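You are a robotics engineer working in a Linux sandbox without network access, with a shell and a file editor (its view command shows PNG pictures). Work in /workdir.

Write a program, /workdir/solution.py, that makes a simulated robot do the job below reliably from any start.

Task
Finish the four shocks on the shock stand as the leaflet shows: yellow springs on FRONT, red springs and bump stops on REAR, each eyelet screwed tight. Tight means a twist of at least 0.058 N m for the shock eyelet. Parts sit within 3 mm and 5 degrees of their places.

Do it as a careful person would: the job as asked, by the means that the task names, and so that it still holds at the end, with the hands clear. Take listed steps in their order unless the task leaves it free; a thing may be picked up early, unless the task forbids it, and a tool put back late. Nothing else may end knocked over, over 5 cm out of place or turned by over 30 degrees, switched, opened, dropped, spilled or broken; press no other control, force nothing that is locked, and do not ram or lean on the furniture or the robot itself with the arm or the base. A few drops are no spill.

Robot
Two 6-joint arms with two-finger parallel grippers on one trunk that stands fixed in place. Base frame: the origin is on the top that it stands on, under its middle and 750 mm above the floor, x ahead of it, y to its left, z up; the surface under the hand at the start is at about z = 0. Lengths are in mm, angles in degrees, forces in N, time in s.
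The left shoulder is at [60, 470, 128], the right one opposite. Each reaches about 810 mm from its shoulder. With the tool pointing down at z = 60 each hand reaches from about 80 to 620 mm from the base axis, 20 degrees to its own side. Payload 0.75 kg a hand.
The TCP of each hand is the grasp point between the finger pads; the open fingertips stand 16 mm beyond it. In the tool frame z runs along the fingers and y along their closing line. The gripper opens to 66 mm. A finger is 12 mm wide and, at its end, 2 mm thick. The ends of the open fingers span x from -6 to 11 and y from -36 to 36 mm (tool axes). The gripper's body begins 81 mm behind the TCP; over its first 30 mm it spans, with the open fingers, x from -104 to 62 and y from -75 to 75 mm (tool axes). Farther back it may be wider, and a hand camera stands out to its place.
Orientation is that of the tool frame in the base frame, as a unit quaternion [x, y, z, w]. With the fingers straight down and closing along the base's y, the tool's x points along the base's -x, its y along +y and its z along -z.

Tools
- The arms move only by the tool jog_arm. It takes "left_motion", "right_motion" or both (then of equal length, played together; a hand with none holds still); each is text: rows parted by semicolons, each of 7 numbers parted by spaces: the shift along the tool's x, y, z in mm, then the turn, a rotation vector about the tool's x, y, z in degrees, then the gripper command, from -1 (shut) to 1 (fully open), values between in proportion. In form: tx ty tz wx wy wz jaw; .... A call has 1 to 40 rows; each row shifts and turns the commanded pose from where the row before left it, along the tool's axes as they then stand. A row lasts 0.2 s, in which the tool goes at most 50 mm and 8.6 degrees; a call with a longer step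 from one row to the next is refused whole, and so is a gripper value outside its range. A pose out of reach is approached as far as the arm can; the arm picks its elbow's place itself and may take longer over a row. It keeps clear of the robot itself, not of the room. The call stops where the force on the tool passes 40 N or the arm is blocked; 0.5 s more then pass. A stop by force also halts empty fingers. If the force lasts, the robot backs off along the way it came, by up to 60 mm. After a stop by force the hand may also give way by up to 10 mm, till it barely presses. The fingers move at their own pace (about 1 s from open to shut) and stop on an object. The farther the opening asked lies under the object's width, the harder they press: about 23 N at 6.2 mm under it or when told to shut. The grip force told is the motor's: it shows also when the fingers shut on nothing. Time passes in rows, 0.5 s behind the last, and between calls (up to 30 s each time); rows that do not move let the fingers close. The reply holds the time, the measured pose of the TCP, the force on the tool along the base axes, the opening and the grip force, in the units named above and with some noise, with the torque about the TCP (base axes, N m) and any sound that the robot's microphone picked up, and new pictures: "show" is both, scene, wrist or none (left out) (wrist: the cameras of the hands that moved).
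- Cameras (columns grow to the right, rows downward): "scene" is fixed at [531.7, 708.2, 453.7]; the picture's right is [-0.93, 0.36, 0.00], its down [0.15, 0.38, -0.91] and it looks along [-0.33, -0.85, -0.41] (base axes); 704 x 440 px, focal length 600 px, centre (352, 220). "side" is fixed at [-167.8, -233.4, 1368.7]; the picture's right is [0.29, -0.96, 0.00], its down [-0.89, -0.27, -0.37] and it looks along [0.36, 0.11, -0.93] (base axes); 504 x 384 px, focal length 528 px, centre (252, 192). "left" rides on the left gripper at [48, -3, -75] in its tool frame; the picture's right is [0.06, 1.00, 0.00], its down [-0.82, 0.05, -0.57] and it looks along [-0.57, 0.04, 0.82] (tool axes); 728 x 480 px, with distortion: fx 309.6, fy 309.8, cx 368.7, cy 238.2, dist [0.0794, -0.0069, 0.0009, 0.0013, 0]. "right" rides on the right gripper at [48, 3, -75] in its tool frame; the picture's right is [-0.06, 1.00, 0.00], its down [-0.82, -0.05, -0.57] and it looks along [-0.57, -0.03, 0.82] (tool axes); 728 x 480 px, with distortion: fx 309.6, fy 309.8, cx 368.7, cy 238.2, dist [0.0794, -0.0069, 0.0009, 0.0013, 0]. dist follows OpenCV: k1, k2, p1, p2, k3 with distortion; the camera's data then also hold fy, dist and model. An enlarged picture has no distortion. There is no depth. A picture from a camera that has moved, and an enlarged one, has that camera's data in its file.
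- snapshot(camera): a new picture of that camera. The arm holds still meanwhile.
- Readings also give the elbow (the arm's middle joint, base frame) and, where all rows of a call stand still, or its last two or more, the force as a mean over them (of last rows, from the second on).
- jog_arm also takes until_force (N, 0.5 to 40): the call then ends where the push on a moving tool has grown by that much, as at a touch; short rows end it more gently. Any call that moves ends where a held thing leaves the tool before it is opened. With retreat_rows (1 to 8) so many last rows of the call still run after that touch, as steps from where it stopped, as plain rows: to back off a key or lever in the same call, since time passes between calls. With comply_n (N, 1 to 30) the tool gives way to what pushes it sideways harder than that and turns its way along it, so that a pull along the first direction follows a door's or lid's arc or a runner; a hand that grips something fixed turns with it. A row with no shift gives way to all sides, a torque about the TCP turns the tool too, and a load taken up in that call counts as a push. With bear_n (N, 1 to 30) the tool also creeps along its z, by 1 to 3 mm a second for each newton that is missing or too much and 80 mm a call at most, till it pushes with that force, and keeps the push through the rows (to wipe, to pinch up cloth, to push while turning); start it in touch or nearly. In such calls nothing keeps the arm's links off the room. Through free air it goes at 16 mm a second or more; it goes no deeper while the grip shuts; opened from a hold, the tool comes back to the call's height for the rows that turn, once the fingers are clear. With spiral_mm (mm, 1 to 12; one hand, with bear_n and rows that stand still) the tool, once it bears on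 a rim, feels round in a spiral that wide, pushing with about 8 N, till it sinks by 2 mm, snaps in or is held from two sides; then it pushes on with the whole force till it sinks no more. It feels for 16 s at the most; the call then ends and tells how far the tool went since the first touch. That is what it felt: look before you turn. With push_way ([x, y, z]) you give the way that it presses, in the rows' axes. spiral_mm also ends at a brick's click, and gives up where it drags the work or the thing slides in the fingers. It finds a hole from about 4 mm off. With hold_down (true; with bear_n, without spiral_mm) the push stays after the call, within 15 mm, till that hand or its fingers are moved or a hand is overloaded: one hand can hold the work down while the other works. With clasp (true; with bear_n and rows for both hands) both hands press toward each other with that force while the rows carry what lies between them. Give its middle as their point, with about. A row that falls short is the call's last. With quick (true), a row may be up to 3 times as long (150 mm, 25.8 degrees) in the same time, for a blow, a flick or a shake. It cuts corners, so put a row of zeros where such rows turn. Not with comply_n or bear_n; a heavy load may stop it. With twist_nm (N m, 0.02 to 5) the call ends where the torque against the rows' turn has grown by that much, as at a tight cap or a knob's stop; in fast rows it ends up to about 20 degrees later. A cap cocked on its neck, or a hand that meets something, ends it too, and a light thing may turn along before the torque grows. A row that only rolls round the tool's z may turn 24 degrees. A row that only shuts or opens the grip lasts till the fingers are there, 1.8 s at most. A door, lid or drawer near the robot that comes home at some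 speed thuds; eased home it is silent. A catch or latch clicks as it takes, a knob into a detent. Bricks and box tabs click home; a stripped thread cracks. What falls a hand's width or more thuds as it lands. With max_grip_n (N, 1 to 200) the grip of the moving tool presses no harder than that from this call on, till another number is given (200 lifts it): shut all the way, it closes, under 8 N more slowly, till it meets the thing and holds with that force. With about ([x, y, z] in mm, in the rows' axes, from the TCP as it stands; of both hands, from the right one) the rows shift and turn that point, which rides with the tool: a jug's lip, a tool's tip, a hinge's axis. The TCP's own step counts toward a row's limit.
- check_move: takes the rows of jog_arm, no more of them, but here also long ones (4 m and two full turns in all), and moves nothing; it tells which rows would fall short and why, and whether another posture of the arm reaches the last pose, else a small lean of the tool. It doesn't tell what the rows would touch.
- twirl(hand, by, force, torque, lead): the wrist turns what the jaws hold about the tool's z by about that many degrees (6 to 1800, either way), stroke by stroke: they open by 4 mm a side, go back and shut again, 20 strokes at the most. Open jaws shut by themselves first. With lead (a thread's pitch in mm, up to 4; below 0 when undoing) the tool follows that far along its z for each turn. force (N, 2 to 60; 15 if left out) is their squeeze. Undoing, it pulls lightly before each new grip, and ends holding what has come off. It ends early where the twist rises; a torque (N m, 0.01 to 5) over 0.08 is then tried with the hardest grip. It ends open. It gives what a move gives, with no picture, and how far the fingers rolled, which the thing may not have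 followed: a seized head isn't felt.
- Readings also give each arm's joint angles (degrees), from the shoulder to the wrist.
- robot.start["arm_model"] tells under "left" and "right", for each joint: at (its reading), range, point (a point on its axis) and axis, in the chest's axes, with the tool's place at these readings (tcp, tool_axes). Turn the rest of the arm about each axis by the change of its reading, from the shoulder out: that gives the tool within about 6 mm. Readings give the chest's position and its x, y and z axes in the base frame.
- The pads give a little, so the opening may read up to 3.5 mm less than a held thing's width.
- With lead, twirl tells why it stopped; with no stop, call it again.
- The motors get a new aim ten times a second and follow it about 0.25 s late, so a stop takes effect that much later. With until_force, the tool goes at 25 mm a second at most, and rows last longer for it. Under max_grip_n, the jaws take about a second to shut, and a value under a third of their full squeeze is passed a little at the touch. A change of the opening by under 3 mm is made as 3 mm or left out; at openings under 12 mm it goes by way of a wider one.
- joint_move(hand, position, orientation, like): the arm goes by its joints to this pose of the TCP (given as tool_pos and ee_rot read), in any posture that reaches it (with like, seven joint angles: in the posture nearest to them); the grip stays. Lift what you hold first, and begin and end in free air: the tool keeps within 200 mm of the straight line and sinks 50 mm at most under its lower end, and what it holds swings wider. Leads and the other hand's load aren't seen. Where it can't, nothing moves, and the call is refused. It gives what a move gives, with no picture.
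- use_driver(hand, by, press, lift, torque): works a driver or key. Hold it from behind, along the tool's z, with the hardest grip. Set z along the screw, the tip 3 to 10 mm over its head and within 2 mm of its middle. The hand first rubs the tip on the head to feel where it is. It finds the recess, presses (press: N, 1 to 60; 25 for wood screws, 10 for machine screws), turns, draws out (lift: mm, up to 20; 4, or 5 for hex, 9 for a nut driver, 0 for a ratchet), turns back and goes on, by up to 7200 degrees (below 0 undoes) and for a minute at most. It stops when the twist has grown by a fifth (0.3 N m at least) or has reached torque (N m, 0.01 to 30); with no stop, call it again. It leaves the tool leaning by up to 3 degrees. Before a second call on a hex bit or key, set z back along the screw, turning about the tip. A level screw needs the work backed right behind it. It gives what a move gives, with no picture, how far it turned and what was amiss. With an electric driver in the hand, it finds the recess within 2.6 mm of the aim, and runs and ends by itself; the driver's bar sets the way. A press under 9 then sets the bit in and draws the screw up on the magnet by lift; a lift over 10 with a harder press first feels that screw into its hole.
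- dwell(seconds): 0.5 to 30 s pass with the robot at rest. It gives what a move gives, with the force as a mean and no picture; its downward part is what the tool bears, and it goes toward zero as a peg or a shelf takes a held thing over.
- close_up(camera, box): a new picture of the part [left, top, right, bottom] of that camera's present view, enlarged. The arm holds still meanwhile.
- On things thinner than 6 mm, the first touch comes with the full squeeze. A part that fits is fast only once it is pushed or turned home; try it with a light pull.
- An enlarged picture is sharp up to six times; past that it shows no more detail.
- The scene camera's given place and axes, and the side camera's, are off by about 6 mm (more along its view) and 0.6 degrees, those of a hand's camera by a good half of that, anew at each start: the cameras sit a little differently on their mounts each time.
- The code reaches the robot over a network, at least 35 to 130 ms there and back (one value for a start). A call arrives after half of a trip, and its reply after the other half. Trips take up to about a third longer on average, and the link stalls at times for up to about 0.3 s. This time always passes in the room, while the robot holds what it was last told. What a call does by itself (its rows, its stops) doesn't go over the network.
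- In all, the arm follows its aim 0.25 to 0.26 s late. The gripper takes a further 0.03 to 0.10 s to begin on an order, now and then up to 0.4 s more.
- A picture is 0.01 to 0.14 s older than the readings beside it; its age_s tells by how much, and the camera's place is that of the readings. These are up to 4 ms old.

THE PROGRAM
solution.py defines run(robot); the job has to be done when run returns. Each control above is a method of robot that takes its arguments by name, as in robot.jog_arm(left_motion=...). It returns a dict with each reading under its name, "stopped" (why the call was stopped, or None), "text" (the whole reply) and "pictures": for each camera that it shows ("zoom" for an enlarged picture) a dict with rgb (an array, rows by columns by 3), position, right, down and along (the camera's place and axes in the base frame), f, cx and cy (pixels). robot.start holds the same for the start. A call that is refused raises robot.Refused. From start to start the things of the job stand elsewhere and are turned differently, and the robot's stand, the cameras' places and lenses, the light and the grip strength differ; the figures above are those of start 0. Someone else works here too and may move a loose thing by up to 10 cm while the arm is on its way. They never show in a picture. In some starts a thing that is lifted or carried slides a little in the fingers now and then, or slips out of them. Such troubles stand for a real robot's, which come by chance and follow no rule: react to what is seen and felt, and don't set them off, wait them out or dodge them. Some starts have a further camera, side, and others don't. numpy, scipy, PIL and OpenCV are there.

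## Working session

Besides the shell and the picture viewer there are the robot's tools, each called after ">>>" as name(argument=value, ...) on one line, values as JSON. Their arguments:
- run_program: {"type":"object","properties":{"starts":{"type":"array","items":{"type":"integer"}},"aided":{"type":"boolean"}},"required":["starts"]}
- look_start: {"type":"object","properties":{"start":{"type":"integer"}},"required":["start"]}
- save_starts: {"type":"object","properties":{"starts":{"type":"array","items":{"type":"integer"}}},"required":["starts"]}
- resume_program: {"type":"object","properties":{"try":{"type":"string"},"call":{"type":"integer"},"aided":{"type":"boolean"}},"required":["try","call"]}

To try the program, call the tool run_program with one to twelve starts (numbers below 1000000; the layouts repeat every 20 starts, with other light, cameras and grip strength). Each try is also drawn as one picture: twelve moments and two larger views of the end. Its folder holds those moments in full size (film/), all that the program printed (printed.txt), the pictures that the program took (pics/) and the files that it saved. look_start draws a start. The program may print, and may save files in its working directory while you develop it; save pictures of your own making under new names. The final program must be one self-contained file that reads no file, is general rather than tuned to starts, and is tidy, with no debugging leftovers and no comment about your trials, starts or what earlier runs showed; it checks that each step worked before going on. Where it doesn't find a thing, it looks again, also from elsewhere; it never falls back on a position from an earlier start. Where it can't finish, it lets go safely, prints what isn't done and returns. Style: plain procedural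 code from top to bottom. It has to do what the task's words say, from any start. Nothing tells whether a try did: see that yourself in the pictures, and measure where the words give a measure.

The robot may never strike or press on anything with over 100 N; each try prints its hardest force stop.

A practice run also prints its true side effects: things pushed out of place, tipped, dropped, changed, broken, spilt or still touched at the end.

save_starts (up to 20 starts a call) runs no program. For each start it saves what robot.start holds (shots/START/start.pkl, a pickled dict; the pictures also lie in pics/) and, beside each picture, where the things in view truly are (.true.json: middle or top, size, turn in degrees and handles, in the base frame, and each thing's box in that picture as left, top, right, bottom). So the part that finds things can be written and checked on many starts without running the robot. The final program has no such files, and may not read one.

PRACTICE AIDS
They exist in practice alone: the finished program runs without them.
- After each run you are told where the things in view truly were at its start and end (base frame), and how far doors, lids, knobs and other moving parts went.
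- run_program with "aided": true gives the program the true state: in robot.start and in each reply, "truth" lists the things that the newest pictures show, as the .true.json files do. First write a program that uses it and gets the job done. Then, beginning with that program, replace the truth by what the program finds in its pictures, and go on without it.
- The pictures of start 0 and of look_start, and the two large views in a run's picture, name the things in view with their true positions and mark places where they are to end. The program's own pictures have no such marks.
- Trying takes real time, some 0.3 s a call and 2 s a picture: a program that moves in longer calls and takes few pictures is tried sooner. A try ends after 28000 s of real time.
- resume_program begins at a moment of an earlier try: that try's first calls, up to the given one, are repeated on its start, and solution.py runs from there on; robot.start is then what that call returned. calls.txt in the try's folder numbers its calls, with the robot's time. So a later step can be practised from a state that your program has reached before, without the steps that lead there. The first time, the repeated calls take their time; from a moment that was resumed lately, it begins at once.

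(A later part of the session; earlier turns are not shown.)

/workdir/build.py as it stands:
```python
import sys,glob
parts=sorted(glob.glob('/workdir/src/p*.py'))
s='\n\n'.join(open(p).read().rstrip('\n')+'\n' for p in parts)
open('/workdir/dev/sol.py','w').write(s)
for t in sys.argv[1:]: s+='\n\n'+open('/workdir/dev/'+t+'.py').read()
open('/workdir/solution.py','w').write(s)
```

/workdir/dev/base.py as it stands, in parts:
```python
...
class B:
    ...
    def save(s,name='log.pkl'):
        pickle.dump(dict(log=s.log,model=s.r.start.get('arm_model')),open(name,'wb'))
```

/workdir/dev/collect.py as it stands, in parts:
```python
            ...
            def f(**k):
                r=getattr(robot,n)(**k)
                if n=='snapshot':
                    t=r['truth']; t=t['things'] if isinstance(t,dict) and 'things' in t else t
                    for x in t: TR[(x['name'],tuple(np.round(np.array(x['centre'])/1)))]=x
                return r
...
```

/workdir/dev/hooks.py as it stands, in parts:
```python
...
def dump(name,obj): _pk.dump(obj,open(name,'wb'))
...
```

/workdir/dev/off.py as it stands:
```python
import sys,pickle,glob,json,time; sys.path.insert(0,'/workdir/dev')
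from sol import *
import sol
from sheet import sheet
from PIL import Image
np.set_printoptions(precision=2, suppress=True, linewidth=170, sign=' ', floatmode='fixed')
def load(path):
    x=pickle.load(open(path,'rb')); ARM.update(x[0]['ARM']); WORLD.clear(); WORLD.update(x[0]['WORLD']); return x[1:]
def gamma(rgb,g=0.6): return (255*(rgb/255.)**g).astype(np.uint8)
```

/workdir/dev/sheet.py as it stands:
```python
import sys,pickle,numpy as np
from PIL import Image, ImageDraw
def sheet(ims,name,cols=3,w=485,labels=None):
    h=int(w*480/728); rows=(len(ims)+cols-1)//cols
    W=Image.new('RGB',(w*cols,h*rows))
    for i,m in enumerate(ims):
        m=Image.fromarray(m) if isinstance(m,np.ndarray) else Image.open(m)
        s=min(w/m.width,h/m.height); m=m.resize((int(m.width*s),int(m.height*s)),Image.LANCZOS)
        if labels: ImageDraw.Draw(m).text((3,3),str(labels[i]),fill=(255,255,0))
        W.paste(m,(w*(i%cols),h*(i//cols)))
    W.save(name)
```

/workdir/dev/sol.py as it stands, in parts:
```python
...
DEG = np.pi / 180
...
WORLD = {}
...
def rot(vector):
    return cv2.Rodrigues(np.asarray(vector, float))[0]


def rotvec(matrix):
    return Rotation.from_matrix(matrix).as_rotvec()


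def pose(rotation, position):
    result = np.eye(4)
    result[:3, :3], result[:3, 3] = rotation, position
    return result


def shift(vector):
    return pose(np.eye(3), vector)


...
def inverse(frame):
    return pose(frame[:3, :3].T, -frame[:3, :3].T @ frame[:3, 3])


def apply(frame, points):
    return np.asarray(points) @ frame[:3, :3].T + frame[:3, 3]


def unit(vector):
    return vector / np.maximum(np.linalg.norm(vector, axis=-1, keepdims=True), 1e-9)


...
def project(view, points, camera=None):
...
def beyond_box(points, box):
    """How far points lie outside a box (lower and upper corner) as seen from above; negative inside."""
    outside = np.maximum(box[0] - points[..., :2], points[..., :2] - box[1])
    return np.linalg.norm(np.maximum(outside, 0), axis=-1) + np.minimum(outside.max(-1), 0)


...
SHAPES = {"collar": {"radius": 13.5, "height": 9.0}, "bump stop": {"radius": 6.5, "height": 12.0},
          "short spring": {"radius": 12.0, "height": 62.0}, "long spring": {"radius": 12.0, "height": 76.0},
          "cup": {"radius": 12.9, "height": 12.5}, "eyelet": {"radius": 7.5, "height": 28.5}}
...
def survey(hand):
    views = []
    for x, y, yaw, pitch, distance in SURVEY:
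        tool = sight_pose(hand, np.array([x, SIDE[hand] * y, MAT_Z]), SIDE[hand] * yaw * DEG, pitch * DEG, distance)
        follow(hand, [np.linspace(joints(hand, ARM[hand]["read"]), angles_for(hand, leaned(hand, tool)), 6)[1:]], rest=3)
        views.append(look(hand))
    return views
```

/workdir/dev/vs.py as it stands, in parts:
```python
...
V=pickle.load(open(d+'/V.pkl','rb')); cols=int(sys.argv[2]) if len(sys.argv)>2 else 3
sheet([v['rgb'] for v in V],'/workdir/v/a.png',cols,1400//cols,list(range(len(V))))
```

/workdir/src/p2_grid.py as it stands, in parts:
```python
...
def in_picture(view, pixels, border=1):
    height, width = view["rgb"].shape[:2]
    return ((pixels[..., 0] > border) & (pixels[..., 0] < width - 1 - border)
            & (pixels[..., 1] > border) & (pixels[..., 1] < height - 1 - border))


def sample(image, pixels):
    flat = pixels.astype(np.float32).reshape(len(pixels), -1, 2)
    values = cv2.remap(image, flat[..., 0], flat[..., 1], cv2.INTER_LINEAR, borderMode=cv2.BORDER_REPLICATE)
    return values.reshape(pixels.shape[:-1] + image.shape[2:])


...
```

```bash
cd /workdir && cat >> dev/off.py <<'E'
RUNS={n:glob.glob('/workdir/runs/02[34]_start%d'%n)[0] for n in range(20,40)}
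def close(n): return pickle.load(open(RUNS[n]+'/close.pkl','rb'))
def crop(v,P,size,out=440):
    u,w=project(v,np.asarray(P,float)); half=0.5*size*v['f']/np.linalg.norm(P-v['camera'][:3,3]); s=out/(2*half)
    M=np.array([[s,0,-s*(u-half)],[0,s,-s*(w-half)]]); return cv2.warpAffine(v['rgb'],M,(out,out),flags=cv2.INTER_CUBIC),M
def tiles(ims,name,cols,labels=None):
    h,w=ims[0].shape[:2]; rows=(len(ims)+cols-1)//cols; W=np.zeros((h*rows,w*cols,3),np.uint8)
    for i,m in enumerate(ims):
        m=m.copy()
        if labels: cv2.putText(m,str(labels[i]),(3,13),cv2.FONT_HERSHEY_SIMPLEX,0.42,(255,255,0),1,cv2.LINE_AA)
        W[h*(i//cols):h*(i//cols+1),w*(i%cols):w*(i%cols+1)]=m
    Image.fromarray(W).save('/workdir/v/'+name+'.png')
E
cat > dev/t7.py <<'E'
from off import *
ims=[];L=[]
for n,kind,cond,size,k in ((33,'cup',lambda t:30<t['tilt']<150,36,(0,1)),(27,'cup',lambda t:30<t['tilt']<150,36,(1,)),(34,'cup',lambda t:t['tilt']>170,36,(1,)),(21,'eyelet',lambda t:t['tilt']>30,36,(0,1)),(21,'eyelet',lambda t:t['tilt']<30,36,(1,)),(21,'bump stop',lambda t:1,24,(1,)),(33,'collar',lambda t:30<t['tilt']<150,36,(0,)),(21,'short spring',lambda t:1,66,(1,)),(21,'shock',None,110,(0,1))):
    for p,vs in close(n):
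        if p['kind']==kind and (cond is None or cond(p['truth'])):
            for i in k:
                ims.append(gamma(crop(vs[i],p['pose'][:3,3]+(Z*55 if kind=='shock' else 0),size,380)[0],0.55 if kind=='cup' else 0.9)); L.append('%d %s %s'%(n,kind,(p.get('truth',{}).get('tilt'),p.get('truth',{}).get('size'))))
            break
tiles(ims,'a',4,L)
E
python3 dev/t7.py
```

```text
(no output)
```

View /workdir/v/a.png

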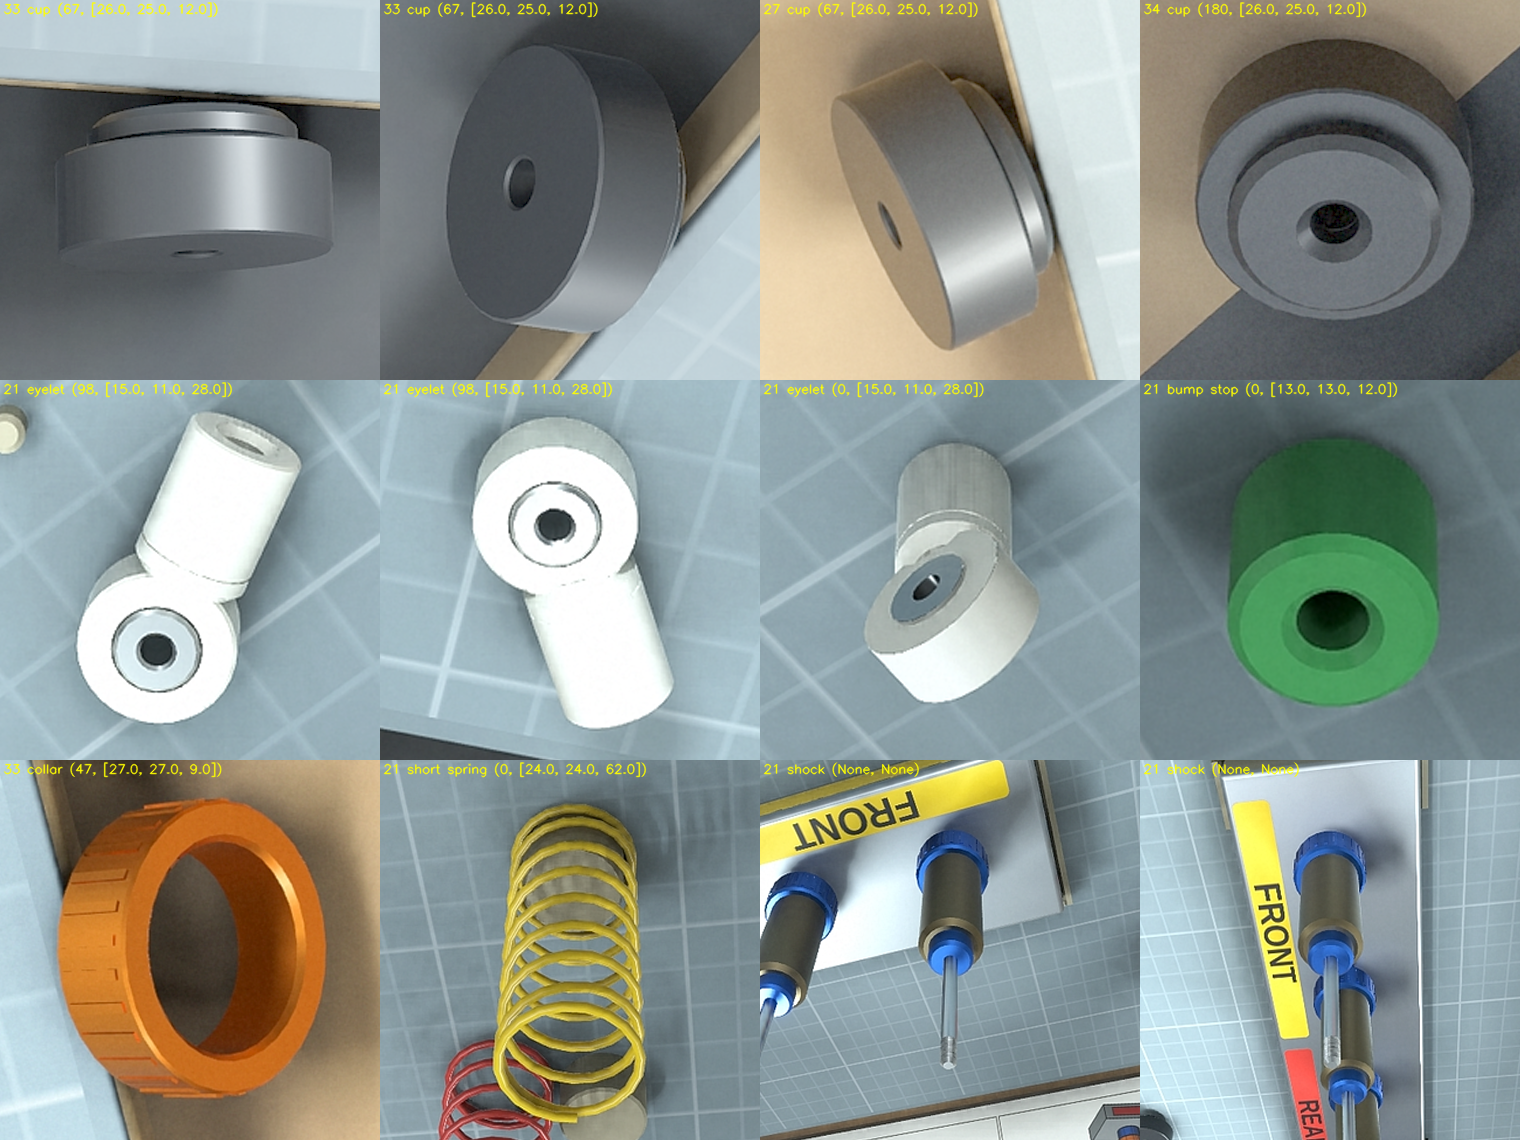

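```bash
cd /workdir && cat >> src/p2_grid.py <<'E'


def behind_fingers(view, points):
    eye, ends = (apply(inverse(view["tool"]), place) for place in (view["camera"][:3, 3], points))
    hidden = np.zeros(points.shape[:-1], bool)
    for side in (-1, 1):
        normals = np.array([[0, 0, 1], [0, -side, 0], [0, side, 0.21], [1, 0, 0.23], [-1, 0, 0.29]])
        limits = np.array([17, 1 - view["gap"] / 2, 6.5 + view["gap"] / 2, 12.5, 8.5])
        rates = (ends - eye) @ normals.T
        shares = (limits - normals @ eye) / np.where(rates == 0, 1e-9, rates)
        hidden |= np.where(rates < 0, shares, 0).max(-1) < np.where(rates >= 0, shares, 1).min(-1)
    return hidden
E
cat > src/p4_shapes.py <<'E'
# ---------------------------------------------------------------- the shapes of the parts

def turned(profile, frame=np.eye(4)):
    """A solid of revolution from its outline (radius, height), which runs upward on the outside.

    Its curves are rows of point, tangent, thickness and length: the rims, and the axes of its cylinders.
    """
    profile, curves = np.array(profile, float), []
    for (radius, low), (next_radius, high) in zip(profile, np.roll(profile, -1, 0)):
        count = int(3.2 * radius) + 8
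        for angle in np.arange(count) * 2 * np.pi / count if radius else ():
            outward = np.array([np.cos(angle), np.sin(angle), 0])
            curves.append([*(outward * radius + Z * low), *np.cross(Z, outward), 0, 2 * np.pi * radius / count])
        if radius == next_radius and high > low + 1:
            count = int((high - low) / 2) + 1
            curves += [[0, 0, low + (i + 0.5) * (high - low) / count, *Z, side * radius, (high - low) / count]
                       for i in range(count) for side in (-1, 1)]
    curves = np.array(curves)
    curves[:, :3], curves[:, 3:6] = apply(frame, curves[:, :3]), curves[:, 3:6] @ frame[:3, :3].T
    corner = np.array([-1, profile[:, 1].min() - 0.5])
    outline = np.round((np.where(profile == 0, [-1, 0], profile) - corner) * 20).astype(np.int32)
    section = cv2.fillPoly(np.zeros(outline.max(0)[::-1] + 10, np.uint8), [outline], 1)
    return {"curves": curves, "solids": [(inverse(frame), cv2.erode(section, np.ones((5, 5))), corner)]}


def coil(height, turns, radius=11.3, wire=0.65, closed=0.75):
    """A coil spring with closed ends."""
    along = np.linspace(0, turns, int(turns * 18))
    ends = np.array([wire, wire + 2 * wire * closed])
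    heights = np.interp(along, [0, closed, turns - closed, turns], np.r_[ends, height - ends[::-1]]) - height / 2
    points = np.c_[radius * np.cos(2 * np.pi * along), radius * np.sin(2 * np.pi * along), heights]
    sides = wire * (-1) ** np.arange(len(along))
    return {"curves": np.c_[points, unit(np.gradient(points, axis=0)), sides, np.full(len(along), 2.0)], "solids": []}


def joined(*pieces):
    return {"curves": np.vstack([piece["curves"] for piece in pieces]),
            "solids": [solid for piece in pieces for solid in piece["solids"]]}


def shock_shape(body, tip):
    """A bare shock whose body and shaft reach so high above the stand."""
    return turned([(0, 0), (12.2, 0), (12.2, 12), (10.5, 14.5), (9.45, 14.5), (9.45, body - 1.7), (7.75, body),
                   (6.5, body), (6.5, body + 5), (5.5, body + 6), (1.95, body + 6), (1.95, tip - 0.7), (1.3, tip),
                   (0, tip)])


SHAPES = {
    "collar": dict(turned([(10.4, -4.5), (12.8, -4.5), (13.3, -4), (13.3, 4), (12.8, 4.5), (10.4, 4.5), (9.7, 3.8),
                           (9.7, -3.8)]), radius=13.5, height=9.0),
    "bump stop": dict(turned([(3.2, -6), (5.7, -6), (6.5, -5.2), (6.5, 5.2), (5.7, 6), (3.2, 6), (2.3, 5.1),
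                              (2.3, -5.1)]), radius=6.5, height=12.0),
    "short spring": dict(coil(62, 9), radius=12.0, height=62.0),
    "long spring": dict(coil(76, 11), radius=12.0, height=76.0),
    "cup": dict(turned([(3.4, -6.25), (8.7, -6.25), (9.8, -5.15), (9.8, -2.25), (12.8, -2.25), (12.8, 6.25),
                        (2.3, 6.25), (2.3, -5.15)]), radius=12.8, height=12.5),
    "eyelet": dict(joined(turned([(3.5, -14.25), (5.5, -14.25), (5.5, -1.25), (3.5, 0.5), (0, 0.5), (0, -12)]),
                          turned([(1.5, -3.5), (4, -3.5), (7.5, -3.5), (7.5, 3.5), (4, 3.5), (1.5, 3.5)],
                                 pose(rot(X * np.pi / 2), Z * 6.75))), radius=7.5, height=28.5),
    "FRONT": dict(shock_shape(54, 101), body=54.0, tip=101.0),
    "REAR": dict(shock_shape(64, 115), body=64.0, tip=115.0)}


def shock_outline(shock):
    return [(14, 100), (4, 148)]


# ---------------------------------------------------------------- fitting a shape to the edges in pictures

def edge_field(view):
    """Thin ridges along the picture's edges, as vectors of twice their direction and a length of up to one."""
    if "edges" not in view:
        image = cv2.GaussianBlur(np.log(view["rgb"].astype(np.float32) + 20), (0, 0), 1.0)
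        across, down = (cv2.Sobel(image, -1, *order, scale=0.125) for order in ((1, 0), (0, 1)))
        field = np.dstack([(across ** 2 - down ** 2).mean(2), 2 * (across * down).mean(2)])
        strength = np.linalg.norm(field, axis=2)
        view["edges"] = field / (cv2.dilate(strength, np.ones((5, 5))) + 0.008 ** 2 + 4 * np.median(strength))[..., None]
    return view["edges"]


def visible_edges(shape, frame, view, screens=()):
    """Points on a shape's edges that a view shows, the directions across them, and the lengths they stand for."""
    curves, eye = shape["curves"], view["camera"][:3, 3]
    points, tangents, thickness = apply(frame, curves[:, :3]), curves[:, 3:6] @ frame[:3, :3].T, curves[:, 6:7]
    across = np.cross(tangents, eye - points)
    lean = np.clip(thickness / (np.linalg.norm(across, axis=1, keepdims=True) + 1e-6), -1, 1)
    points = points + thickness * (np.sqrt(1 - lean ** 2) * unit(across) + lean * np.cross(unit(across), tangents))
    toward = unit(eye - points)
    across = np.cross(tangents, toward)
    seen = in_picture(view, project(view, points), 4) & ~behind_fingers(view, points) & (np.abs(lean[:, 0]) < 1)
    for other, place in [(shape, frame), *screens]:
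        for local, section, corner in other["solids"]:
            local = local @ inverse(place)
            start, way = apply(local, points[seen]), toward[seen] @ local[:3, :3].T
            steps = np.r_[0.4, 0.8, 1.4, np.arange(2.2, 12, 1.2), np.arange(12, 90, 3)]
            x, y, z = (start[:, i:i + 1] + way[:, i:i + 1] * steps for i in range(3))
            columns = np.clip((np.hypot(x, y) - corner[0]) * 20, 0, section.shape[1] - 1).astype(int)
            rows = np.clip((z - corner[1]) * 20, 0, len(section) - 1).astype(int)
            seen[seen] = ~section[rows, columns].any(1)
    return points[seen], unit(across[seen]), (curves[:, 7] * np.linalg.norm(across, axis=1))[seen]


def edge_match(view, field, points, across, moves):
    """How well the field agrees with each edge point for each move, given as multiples of some directions."""
    amounts, directions = moves
    pixels = project(view, points)
    normals = unit(project(view, points + across) - pixels)
    slopes = np.stack([project(view, points + direction) - pixels for direction in directions], 1)
    values = sample(field, pixels[:, None].astype(np.float32) + amounts.astype(np.float32) @ slopes.astype(np.float32))
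    return (values[..., 0] * (normals[:, :1] ** 2 - normals[:, 1:] ** 2)
            + values[..., 1] * 2 * normals[:, :1] * normals[:, 1:])


def fit_shape(shape, frame, views, spread, reach=1.2, screens=()):
    """Draws a pose onto the edges within reach. spread is how far it may be off along and about its own axes.

    Returns the pose, the length of edge that it explains less that which is missing, and the share that is there.
    """
    start, prior = frame, np.diag(np.asarray(spread, float) ** -2)
    for width in np.geomspace(reach, 0.16, int(4 * np.log(reach / 0.16)) + 4):
        normal, pull, found, total = prior.copy(), np.zeros(6), 0.0, 1e-6
        offsets = np.linspace(-2.5, 2.5, 2 * int(width * 20) + 11) * width
        for view in views:
            points, across, lengths = visible_edges(shape, frame, view, screens)
            if len(points) == 0:
                continue
            match = edge_match(view, edge_field(view), points, across, (offsets[:, None], [across]))
            match = np.maximum(match, 0) ** 2 * np.exp(-0.5 * (offsets / width) ** 2)
            weight = lengths * match.max(1)
            miss = match @ offsets / (match.sum(1) + 1e-6)
            slope = np.c_[across @ frame[:3, :3], np.cross(points - frame[:3, 3], across) @ frame[:3, :3]]
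            normal += slope.T * weight @ slope / (2 * width + 0.7) ** 2
            pull += slope.T * weight @ miss / (2 * width + 0.7) ** 2
            found, total = found + weight.sum(), total + lengths.sum()
        drift = inverse(start) @ frame
        change = np.linalg.solve(normal, 1.4 * pull - prior @ np.r_[drift[:3, 3], rotvec(drift[:3, :3])])
        frame = frame @ pose(rot(change[3:]), change[:3])
    return frame, found - 0.2 * total, found / total


def attitudes(kind):
    """The ways in which a part may stand, lean or lie."""
    def tipped(tilts, count, spins):
        return [rot(Z * turn) @ rot(X * tilt * DEG) @ rot(Z * spin * DEG) for tilt in tilts for spin in spins
                for turn in np.linspace(0, 2 * np.pi, int(count * np.sin(tilt * DEG)) + 1, endpoint=False)]
    if kind == "eyelet":
        return tipped([0], 1, range(0, 180, 15)) + tipped([97], 24, [0]) + tipped([80], 24, [90])
    if "spring" in kind:
        return tipped([0], 1, range(0, 360, 30)) + tipped([90], 40, range(0, 360, 120))
    return tipped(range(0, 181 if kind == "cup" else 91, 18), 20, [0])


def lowest_point(shape, rotation):
    return ((shape["curves"][:, :3] @ rotation[2]) - np.abs(shape["curves"][:, 6]) * (not shape["solids"])).min()


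def find_pose(kind, views, place, levels, reach=9.0):
    """The best fit of a part that rests on one of the levels near a place."""
    shape, steps = SHAPES[kind], np.arange(-reach, reach + 0.1, 1.2)
    moves = np.stack(np.meshgrid(steps, steps), -1).reshape(-1, 2)
    fields = [cv2.GaussianBlur(edge_field(view), (0, 0),
                               0.55 * view["f"] / np.linalg.norm(view["camera"][:2, 3] - place[:2]).clip(190))
              for view in views]
    guesses = []
    for rotation in attitudes(kind):
        for level in levels:
            frame, scores = pose(rotation, [*place[:2], level - lowest_point(shape, rotation)]), np.zeros(len(moves))
            for view, field in zip(views, fields):
                points, across, lengths = visible_edges(shape, frame, view)
                if len(points):
                    scores += lengths @ edge_match(view, field, points, across, (moves, [X, Y])) / lengths.sum() ** 0.5
            guesses.append((scores.max(), shift([*moves[scores.argmax()], 0]) @ frame))
    guesses.sort(key=lambda guess: -guess[0])
    fits = [fit_shape(shape, frame, views, [5, 5, 5, 0.5, 0.5, 0.5]) for _, frame in guesses[:6]]
    return max(fits, key=lambda fit: fit[1])
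E
cat >> dev/off.py <<'E'
def overlay(v,shape,frame,size,out=300,g=0.7,centre=None,screens=(),dots=True):
    im,M=crop(v,frame[:3,3] if centre is None else centre,size,out); im=gamma(im,g).copy()
    p,_,_=visible_edges(shape,frame,v,screens)
    for u in project(v,p)@M[:,:2].T+M[:,2]:
        cv2.circle(im,(int(u[0]*16),int(u[1]*16)),14,(255,0,255),-1,cv2.LINE_AA,4)
    return im
def levels_at(P):
    d=beyond_box(np.asarray(P),WORLD['board']); return [l for l,ok in ((0,d>-8),(16,d<8)) if ok]
def tilt(f): return np.arccos(np.clip(f[2,2],-1,1))/DEG
E
cat > dev/t8.py <<'E'
from off import *
rng=np.random.default_rng(0); ims=[];L=[]
for n in map(int,sys.argv[1:]):
    V,off=load(RUNS[n]+'/survey.pkl')
    for p,vs in close(n):
        if p['kind']=='shock' or len(vs)<2: continue
        P=p['pose'][:3,3]; t=time.time(); f,s,q=find_pose(p['kind'],vs,P+rng.uniform(-4,4,3),levels_at(P))
        print(n,p['kind'],f[:3,3]-P,'tilt %.1f/%d score %.0f share %.2f t %.1f'%(tilt(f),p['truth']['tilt'],s,q,time.time()-t))
        for v in vs: ims.append(overlay(v,SHAPES[p['kind']],f,22+SHAPES[p['kind']]['height']*.8)); L.append(p['kind'])
tiles(ims,'a',6,L)
E
python3 build.py && python3 dev/t8.py 25
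```

```text
25 cup [ 0.22  0.03  0.62] tilt 0.9/0 score 91 share 0.54 t 0.4
25 long spring [-0.40 -0.30 -0.74] tilt 0.1/0 score 25 share 0.23 t 0.4
25 collar [ 0.19  0.41  0.31] tilt 1.0/0 score 131 share 0.39 t 0.4
25 short spring [-0.44 -0.16 -0.34] tilt 1.3/0 score 49 share 0.28 t 0.3
25 bump stop [ 0.14  0.17  0.55] tilt 0.3/0 score 77 share 0.49 t 0.3
25 eyelet [-0.19 -0.41  0.34] tilt 97.7/98 score 58 share 0.37 t 0.3
25 cup [ 0.50 -0.41  0.29] tilt 67.6/68 score 60 share 0.42 t 0.7
25 cup [ 0.10  0.15  0.75] tilt 1.2/0 score 81 share 0.50 t 0.5
25 cup [ 0.12 -0.57  0.62] tilt 178.9/180 score 127 share 0.42 t 0.5
25 eyelet [-0.01 -0.21  1.67] tilt 3.2/0 score 36 share 0.35 t 0.3
25 collar [-0.38  0.04  0.83] tilt 43.8/44 score 141 share 0.44 t 0.4
```

View /workdir/v/a.png

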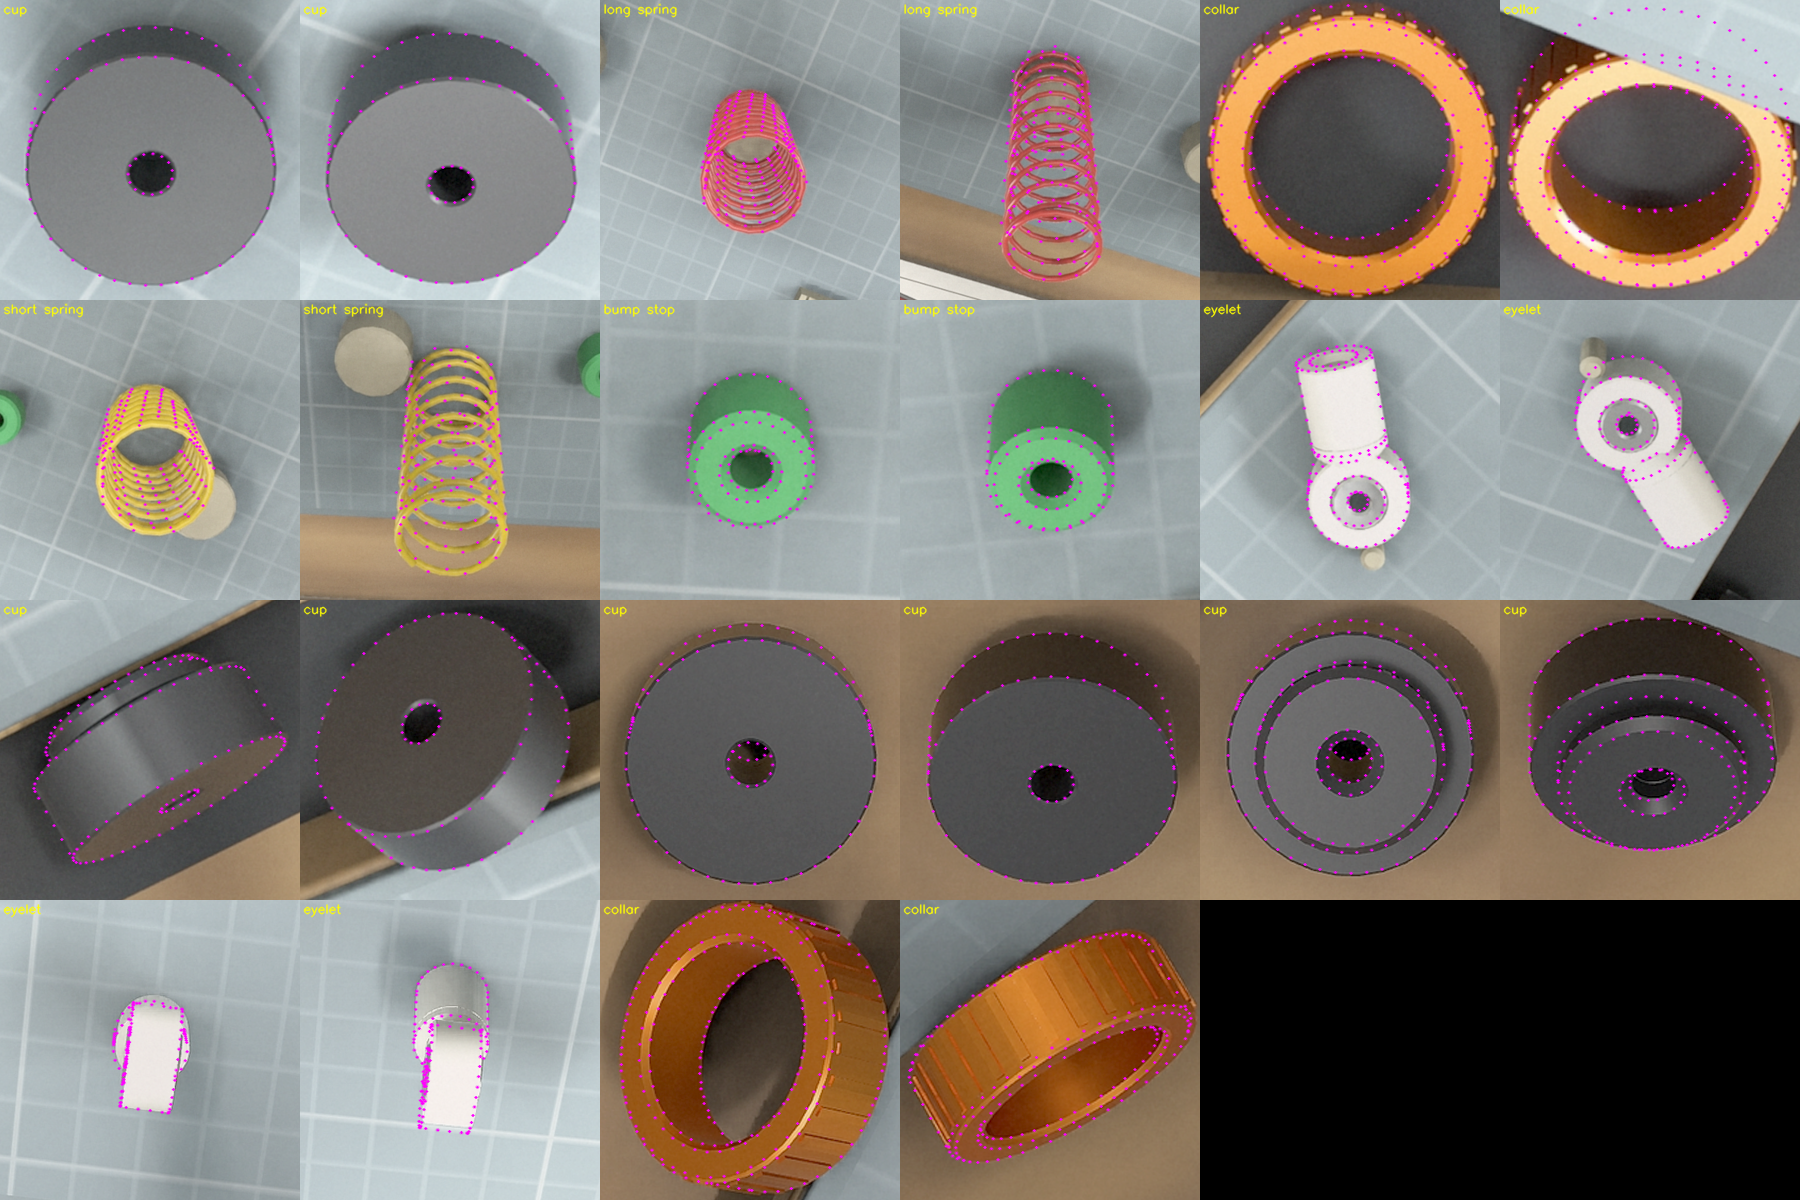

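```bash
cd /workdir && cat > dev/t9.py <<'E'
from off import *
rng=np.random.default_rng(0); out=[]
for n in range(20,40):
    V,off=load(RUNS[n]+'/survey.pkl')
    for i,(p,vs) in enumerate(close(n)):
        if p['kind']=='shock' or len(vs)<2: continue
        P=p['pose'][:3,3]; f,s,q=find_pose(p['kind'],vs,P+rng.uniform(-5,5,3),levels_at(P))
        e=f[:3,3]-P; dt=tilt(f)-p['truth']['tilt']
        if p['kind'] not in('cup','eyelet'): dt=min(tilt(f),180-tilt(f))-min(p['truth']['tilt'],180-p['truth']['tilt'])
        if np.hypot(*e[:2])>1.1 or abs(e[2])>1.5 or abs(dt)>3: print(n,i,p['kind'],e,'tilt %.1f/%d score %.0f share %.2f'%(tilt(f),p['truth']['tilt'],s,q))
        out.append((n,i,p['kind'],f,s,q,p['truth']['tilt'],e))
pickle.dump(out,open('/workdir/v/fits.pkl','wb'))
for k in SHAPES:
    r=[o for o in out if o[2]==k]
    if r: print(k,len(r),'score',np.percentile([o[4] for o in r],[0,10,50]),'share',np.percentile([o[5] for o in r],[0,10,50]),'err',np.median([o[7] for o in r],0),np.std([o[7] for o in r],0))
E
time python3 dev/t9.py
```

```text
22 7 cup [-0.64  0.12  2.11] tilt 41.2/42 score 91 share 0.52
25 10 eyelet [-0.01 -0.22  1.67] tilt 3.3/0 score 36 share 0.35
27 10 cup [-1.33  3.27 -0.24] tilt 143.2/67 score -46 share 0.11
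33 1 cup [ 0.31  2.40 -3.15] tilt 169.1/67 score -56 share 0.11
34 2 short spring [ 0.08 -0.08  1.51] tilt 0.2/0 score 38 share 0.26
collar 29 score [ 103.73  129.99  152.81] share [ 0.39  0.40  0.42] err [ 0.08  0.03  0.27] [ 0.24  0.27  0.32]
bump stop 20 score [ 44.01  55.28  74.90] share [ 0.36  0.41  0.47] err [ 0.04  0.01  0.52] [ 0.13  0.12  0.11]
short spring 20 score [ 37.99  49.42  60.09] share [ 0.26  0.28  0.30] err [ 0.06  0.00 -0.02] [ 0.22  0.35  0.74]
long spring 20 score [ 23.20  31.08  39.37] share [ 0.23  0.24  0.25] err [-0.03 -0.03 -0.08] [ 0.29  0.23  0.66]
cup 80 score [-55.71  55.36  72.87] share [ 0.11  0.40  0.47] err [-0.01 -0.03  0.53] [ 0.27  0.49  0.51]
eyelet 31 score [ 25.98  32.24  43.90] share [ 0.31  0.32  0.37] err [ 0.04 -0.05  0.58] [ 0.25  0.26  0.33]
real	1m26.754s
user	1m25.669s
sys	0m1.039s
```

```bash
cd /workdir && cat > dev/t10.py <<'E'
from off import *
from scipy.optimize import minimize
F=pickle.load(open('/workdir/v/fits.pkl','rb')); kind=sys.argv[1]
D=[]; cl={}
for n,i,k,f,s,q,tl,e in F:
    if k==kind and q>0.2 and (len([d for d in D if d[2]==0])<8 or tl not in (0,)) and len(D)<22:
        if n not in cl: cl={n:close(n)}
        vs=cl[n][i][1]
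        for v in vs: v['edges']=edge_field(v); v['rgb']=np.zeros(v['rgb'].shape[:2]+(0,))
        D.append([f,vs,tl])
print(len(D))
def make(p):
    if kind=='cup':
        hc,hcz,bc,bz,rb,zs,R,c,H,rh,c2=p; return turned([(hc,-H),(bc,-H),(rb,-H+bz),(rb,zs),(R-c2,zs),(R,zs+c2),(R,H-c),(R-c,H),(rh,H),(rh,-H+hcz)])
    if kind=='collar':
        ri,c,cz,R,oc,H=p; return turned([(ri+c,-H),(R-oc,-H),(R,-H+oc),(R,H-oc),(R-oc,H),(ri+c,H),(ri,H-cz),(ri,-H+cz)])
    if kind=='bump stop':
        ri,c,cz,R,oc,H=p; return turned([(ri+c,-H),(R-oc,-H),(R,-H+oc),(R,H-oc),(R-oc,H),(ri+c,H),(ri,H-cz),(ri,-H+cz)])
    if kind=='eyelet':
        ri,R,z1,r2,z2,rh,rs,RR,w,zc=p; return joined(turned([(ri,-14.25),(R,-14.25),(R,z1),(r2,z2),(0,z2),(0,-12)]),turned([(rh,-w),(rs,-w),(RR,-w),(RR,w),(rs,w),(rh,w)],pose(rot(X*np.pi/2),Z*zc)))
    return coil(*p)
p={'cup':[3.4,1.1,8.7,1.1,9.8,-2.25,12.8,.3,6.25,2.3,.3],'collar':[9.7,.7,.7,13.3,.5,4.5],'bump stop':[2.3,.9,.9,6.5,.8,6],'eyelet':[3.5,5.5,-1.25,3.5,.5,1.5,4,7.5,3.5,6.75],'short spring':[62,9,11.3,.65,.75],'long spring':[76,11,11.3,.65,.75]}[kind]; p=np.array(p,float)
def score(sh,refit=False):
    t=0;L=0
    for d in D:
        if refit: d[0]=fit_shape(sh,d[0],d[1],[2,2,2,.2,.2,.2],0.5)[0]
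        for v in d[1]:
            pts,ac,ln=visible_edges(sh,d[0],v); m=edge_match(v,v['edges'],pts,ac,(np.array([[-.06],[0],[.06]]),[ac])).mean(1); t+=ln@m; L+=ln.sum()
    return t/L
for it in range(5):
    print(it,'%.3f'%score(make(p),True),p,flush=True)
    for j in range(len(p)):
        ds=np.array([0,-.05,.05,-.12,.12,-.25,.25]+([-.5,.5] if it<2 else []))*(0.4 if 'spring' in kind and j in(1,3) else 1)
        sc=[]
        for d in ds:
            q=p.copy(); q[j]+=d; sc.append(score(make(q)) if not(j in(7,10) and kind=='cup' and q[j]<0.05) else 0)
        p[j]+=ds[np.argmax(sc)]
print(kind,'%.3f'%score(make(p),True),p)
print('z of upright',np.array([d[0][2,3] for d in D if d[2] in (0,180)]))
E
(for k in cup "bump stop" "long spring"; do python3 dev/t10.py "$k" | tail -3; done > v/o1.txt 2>&1 &  for k in collar eyelet "short spring"; do python3 dev/t10.py "$k" | tail -3; done > v/o2.txt 2>&1; wait); cat v/o1.txt v/o2.txt
```

```text
4 0.455 [ 3.50  1.13  8.87  0.98  9.90 -2.62 12.92  0.08  6.15  2.30  0.20]
cup 0.455 [ 3.50  1.13  8.87  0.98  9.90 -2.62 12.92  0.08  6.15  2.30  0.20]
z of upright [ 22.82   6.59  22.33  22.35  22.65  22.82   6.78  22.78   6.52   6.94   6.95]
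4 0.514 [ 2.20  0.95  0.90  6.50  0.80  6.00]
bump stop 0.514 [ 2.20  0.95  0.90  6.50  0.80  6.00]
z of upright [ 22.65  22.57  22.40  22.48  22.60  22.56  22.51  22.64]
4 0.340 [ 76.48  11.00  11.03   0.70   0.85]
long spring 0.343 [ 76.53  11.00  11.03   0.70   0.85]
z of upright [ 54.10  53.53  53.51  54.55  53.59  53.95  56.36  54.07]
4 0.544 [  9.75   0.60   0.65  13.50   0.28   4.50]
collar 0.544 [  9.75   0.60   0.65  13.50   0.28   4.50]
z of upright [ 21.02  21.13   5.13  21.10   5.18   5.06   5.26  20.54   5.12]
4 0.442 [ 3.08  5.50 -0.58  3.00  1.87  1.50  4.30  7.50  3.50  6.65]
eyelet 0.443 [ 3.08  5.50 -0.63  3.00  2.12  1.50  4.30  7.50  3.50  6.65]
z of upright [ 30.31  31.04  30.66  30.66  30.46  31.84  30.03  30.47]
4 0.386 [ 62.54   9.00  11.15   0.71   0.80]
short spring 0.387 [ 62.66   9.00  11.15   0.71   0.80]
z of upright [ 46.02  46.90  46.02  46.52  47.20  47.91  46.09  46.44]
```

```bash
cd /workdir && cat > dev/t11.py <<'E'
from off import *
F=pickle.load(open('/workdir/v/fits.pkl','rb')); ims=[]
for kind in ('short spring','long spring'):
  for n,i,k,f,s,q,tl,e in [x for x in F if x[2]==kind][:2]:
    v=close(n)[i][1][1]; H=SHAPES[k]['height']
    th=np.linspace(0,2*np.pi,360); z=np.arange(80*8)/8-2
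    R=f[:3,:3]; yaw=np.arctan2(R[1,0],R[0,0])
    P=np.stack(np.broadcast_arrays(f[0,3]+11.2*np.cos(th+yaw)[None],f[1,3]+11.2*np.sin(th+yaw)[None],16.5+z[:,None]),-1)
    im=sample(v['rgb'],project(v,P)).copy(); c=SHAPES[k]['curves']
    for p in c: cv2.circle(im,(int(np.arctan2(p[1],p[0])%(2*np.pi)/DEG),int((p[2]+H/2+2)*8)),1,(255,0,255),-1)
    ims.append(im[::-1])
tiles(ims,'a',4)
E
python3 dev/t11.py
```

```text
(no output)
```

View /workdir/v/a.png

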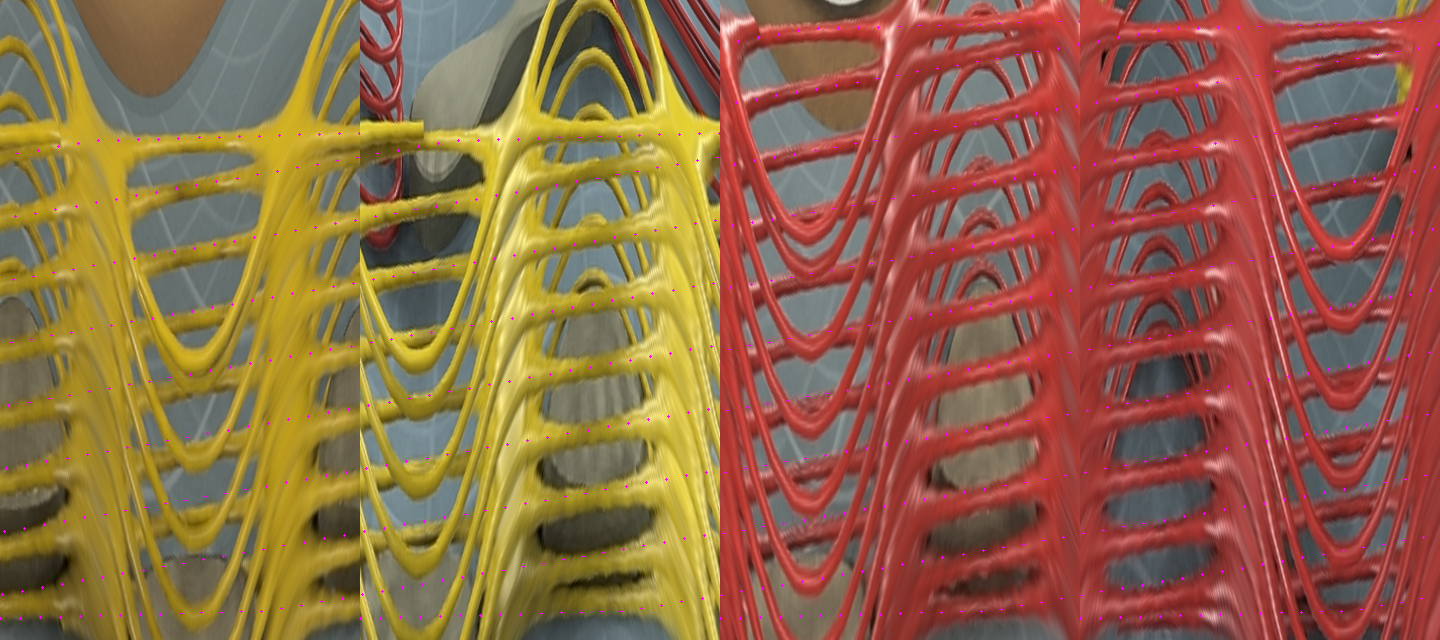

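```bash
cd /workdir && cat > dev/t12.py <<'E'
from off import *
F=pickle.load(open('/workdir/v/fits.pkl','rb')); kind=sys.argv[1]; H=SHAPES[kind]['height']
D=[(f,close(n)[i][1][1]) for n,i,k,f,s,q,tl,e in [x for x in F if x[2]==kind][:6]]
def score(sh):
    t=0
    for f,v in D:
        b=[]
        for yaw in np.arange(24)*15*DEG:
            g=pose(rot(Z*yaw),[*f[:2,3],16.5+H/2]); pts,ac,ln=visible_edges(sh,g,v); m=edge_match(v,edge_field(v),pts,ac,(np.array([[-.2],[0],[.2]]),[ac])).mean(1); b.append((ln@m/ln.sum(),yaw))
        g=pose(rot(Z*max(b)[1]),[*f[:2,3],16.5+H/2]); t+=fit_shape(sh,g,[v],[1,1,.05,.003,.003,.3],.5)[2]
    return t/len(D)
T0=9 if H<70 else 11; res=[]
for turns in (T0-.5,T0-.25,T0,T0+.25,T0+.5):
    for closed in (.6,.75,.9,1.0,1.1):
        res.append((score(coil(H,turns,11.15,.7,closed)),turns,closed))
res.sort(reverse=True); print(np.array(res[:5])); _,turns,closed=res[0]
r2=[(score(coil(H+dh,turns,R,w,closed)),dh,R,w) for dh in (-.7,0,.7,1.4) for R in (10.9,11.05,11.2,11.35) for w in (.65,.72,.8)]; r2.sort(reverse=True); print(np.array(r2[:5]))
E
(python3 dev/t12.py "long spring" > v/o1.txt 2>&1 & python3 dev/t12.py "short spring" > v/o2.txt 2>&1; wait); cat v/o1.txt v/o2.txt
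```

```text
[[  0.29  11.25   1.10]
 [  0.28  10.75   0.75]
 [  0.27  11.00   0.90]
 [  0.27  11.00   1.00]
 [  0.27  10.50   0.60]]
[[  0.34   0.70  10.90   0.72]
 [  0.33   0.70  11.05   0.72]
 [  0.33   1.40  10.90   0.80]
 [  0.32   0.00  11.05   0.72]
 [  0.32   0.00  10.90   0.72]]
[[ 0.35  9.00  1.00]
 [ 0.34  8.75  0.75]
 [ 0.34  9.25  1.10]
 [ 0.34  8.50  0.60]
 [ 0.34  8.75  0.90]]
[[  0.38   0.00  11.05   0.72]
 [  0.38   0.00  10.90   0.72]
 [  0.37   0.70  10.90   0.72]
 [  0.37   0.70  10.90   0.80]
 [  0.37   0.70  11.05   0.80]]
```

```bash
cd /workdir && python3 - <<'E'
s=open('src/p4_shapes.py').read()
a=s.index('SHAPES = {'); b=s.index('    "FRONT": dict')
s=s[:a]+'''SHAPES = {
    "collar": dict(turned([(10.35, -4.5), (13.2, -4.5), (13.5, -4.2), (13.5, 4.2), (13.2, 4.5), (10.35, 4.5),
                           (9.75, 3.85), (9.75, -3.85)]), radius=13.5, height=9.0),
    "bump stop": dict(turned([(3.15, -6), (5.7, -6), (6.5, -5.2), (6.5, 5.2), (5.7, 6), (3.15, 6), (2.2, 5.1),
                              (2.2, -5.1)]), radius=6.5, height=12.0),
    "short spring": dict(coil(62, 9), radius=12.0, height=62.0),
    "long spring": dict(coil(76, 11), radius=12.0, height=76.0),
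    "cup": dict(turned([(3.5, -6.1), (8.9, -6.1), (9.9, -5.1), (9.9, -2.6), (12.9, -2.6), (12.9, 6.1), (2.3, 6.1),
                        (2.3, -5)]), radius=12.9, height=12.2),
    "eyelet": dict(joined(turned([(3.1, -14.2), (5.5, -14.2), (5.5, -0.6), (3, 2), (0, 2), (0, -12)]),
                          turned([(1.5, -3.5), (4.2, -3.5), (7.5, -3.5), (7.5, 3.5), (4.2, 3.5), (1.5, 3.5)],
                                 pose(rot(X * np.pi / 2), Z * 6.7))), radius=7.5, height=28.4),
'''+s[b:]
s=s.replace("radius=11.3, wire=0.65, closed=0.75","radius=10.95, wire=0.73, closed=1.0")
open('src/p4_shapes.py','w').write(s)
E
python3 build.py; sed -i 's/\[62,9,11.3,.65,.75\]/[62,9,10.95,.73,1]/; s/\[76,11,11.3,.65,.75\]/[76,11,10.95,.73,1]/' dev/t10.py
cat > dev/t13.py <<'E'
from off import *
ims=[];L=[]
for n,i in ((27,10),(33,1),(22,7)):
    V,off=load(RUNS[n]+'/survey.pkl'); p,vs=close(n)[i]; P=p['pose'][:3,3]
    f,s,q=find_pose(p['kind'],vs,P,levels_at(P)); print(f[:3,3]-P,tilt(f),s,q,levels_at(P),P)
    for v in vs: ims.append(overlay(v,SHAPES[p['kind']],f,50,centre=P,g=.55))
tiles(ims,'a',6)
E
python3 dev/t13.py
```

```text
[-1.81  1.83  1.12] 141.11114617033402 -46.7424227546917 0.11722512944074322 [0, 16] [ 202.00 -262.00   12.00]
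[-1.02  5.15  1.26] 139.29823936226117 -48.96044524678837 0.10864222036088085 [0, 16] [ 201.00  155.00   13.00]
[-0.54  0.01  2.43] 42.44959903631001 77.88267860368177 0.4729135224743176 [0] [ 501.00 -358.00   10.00]
```

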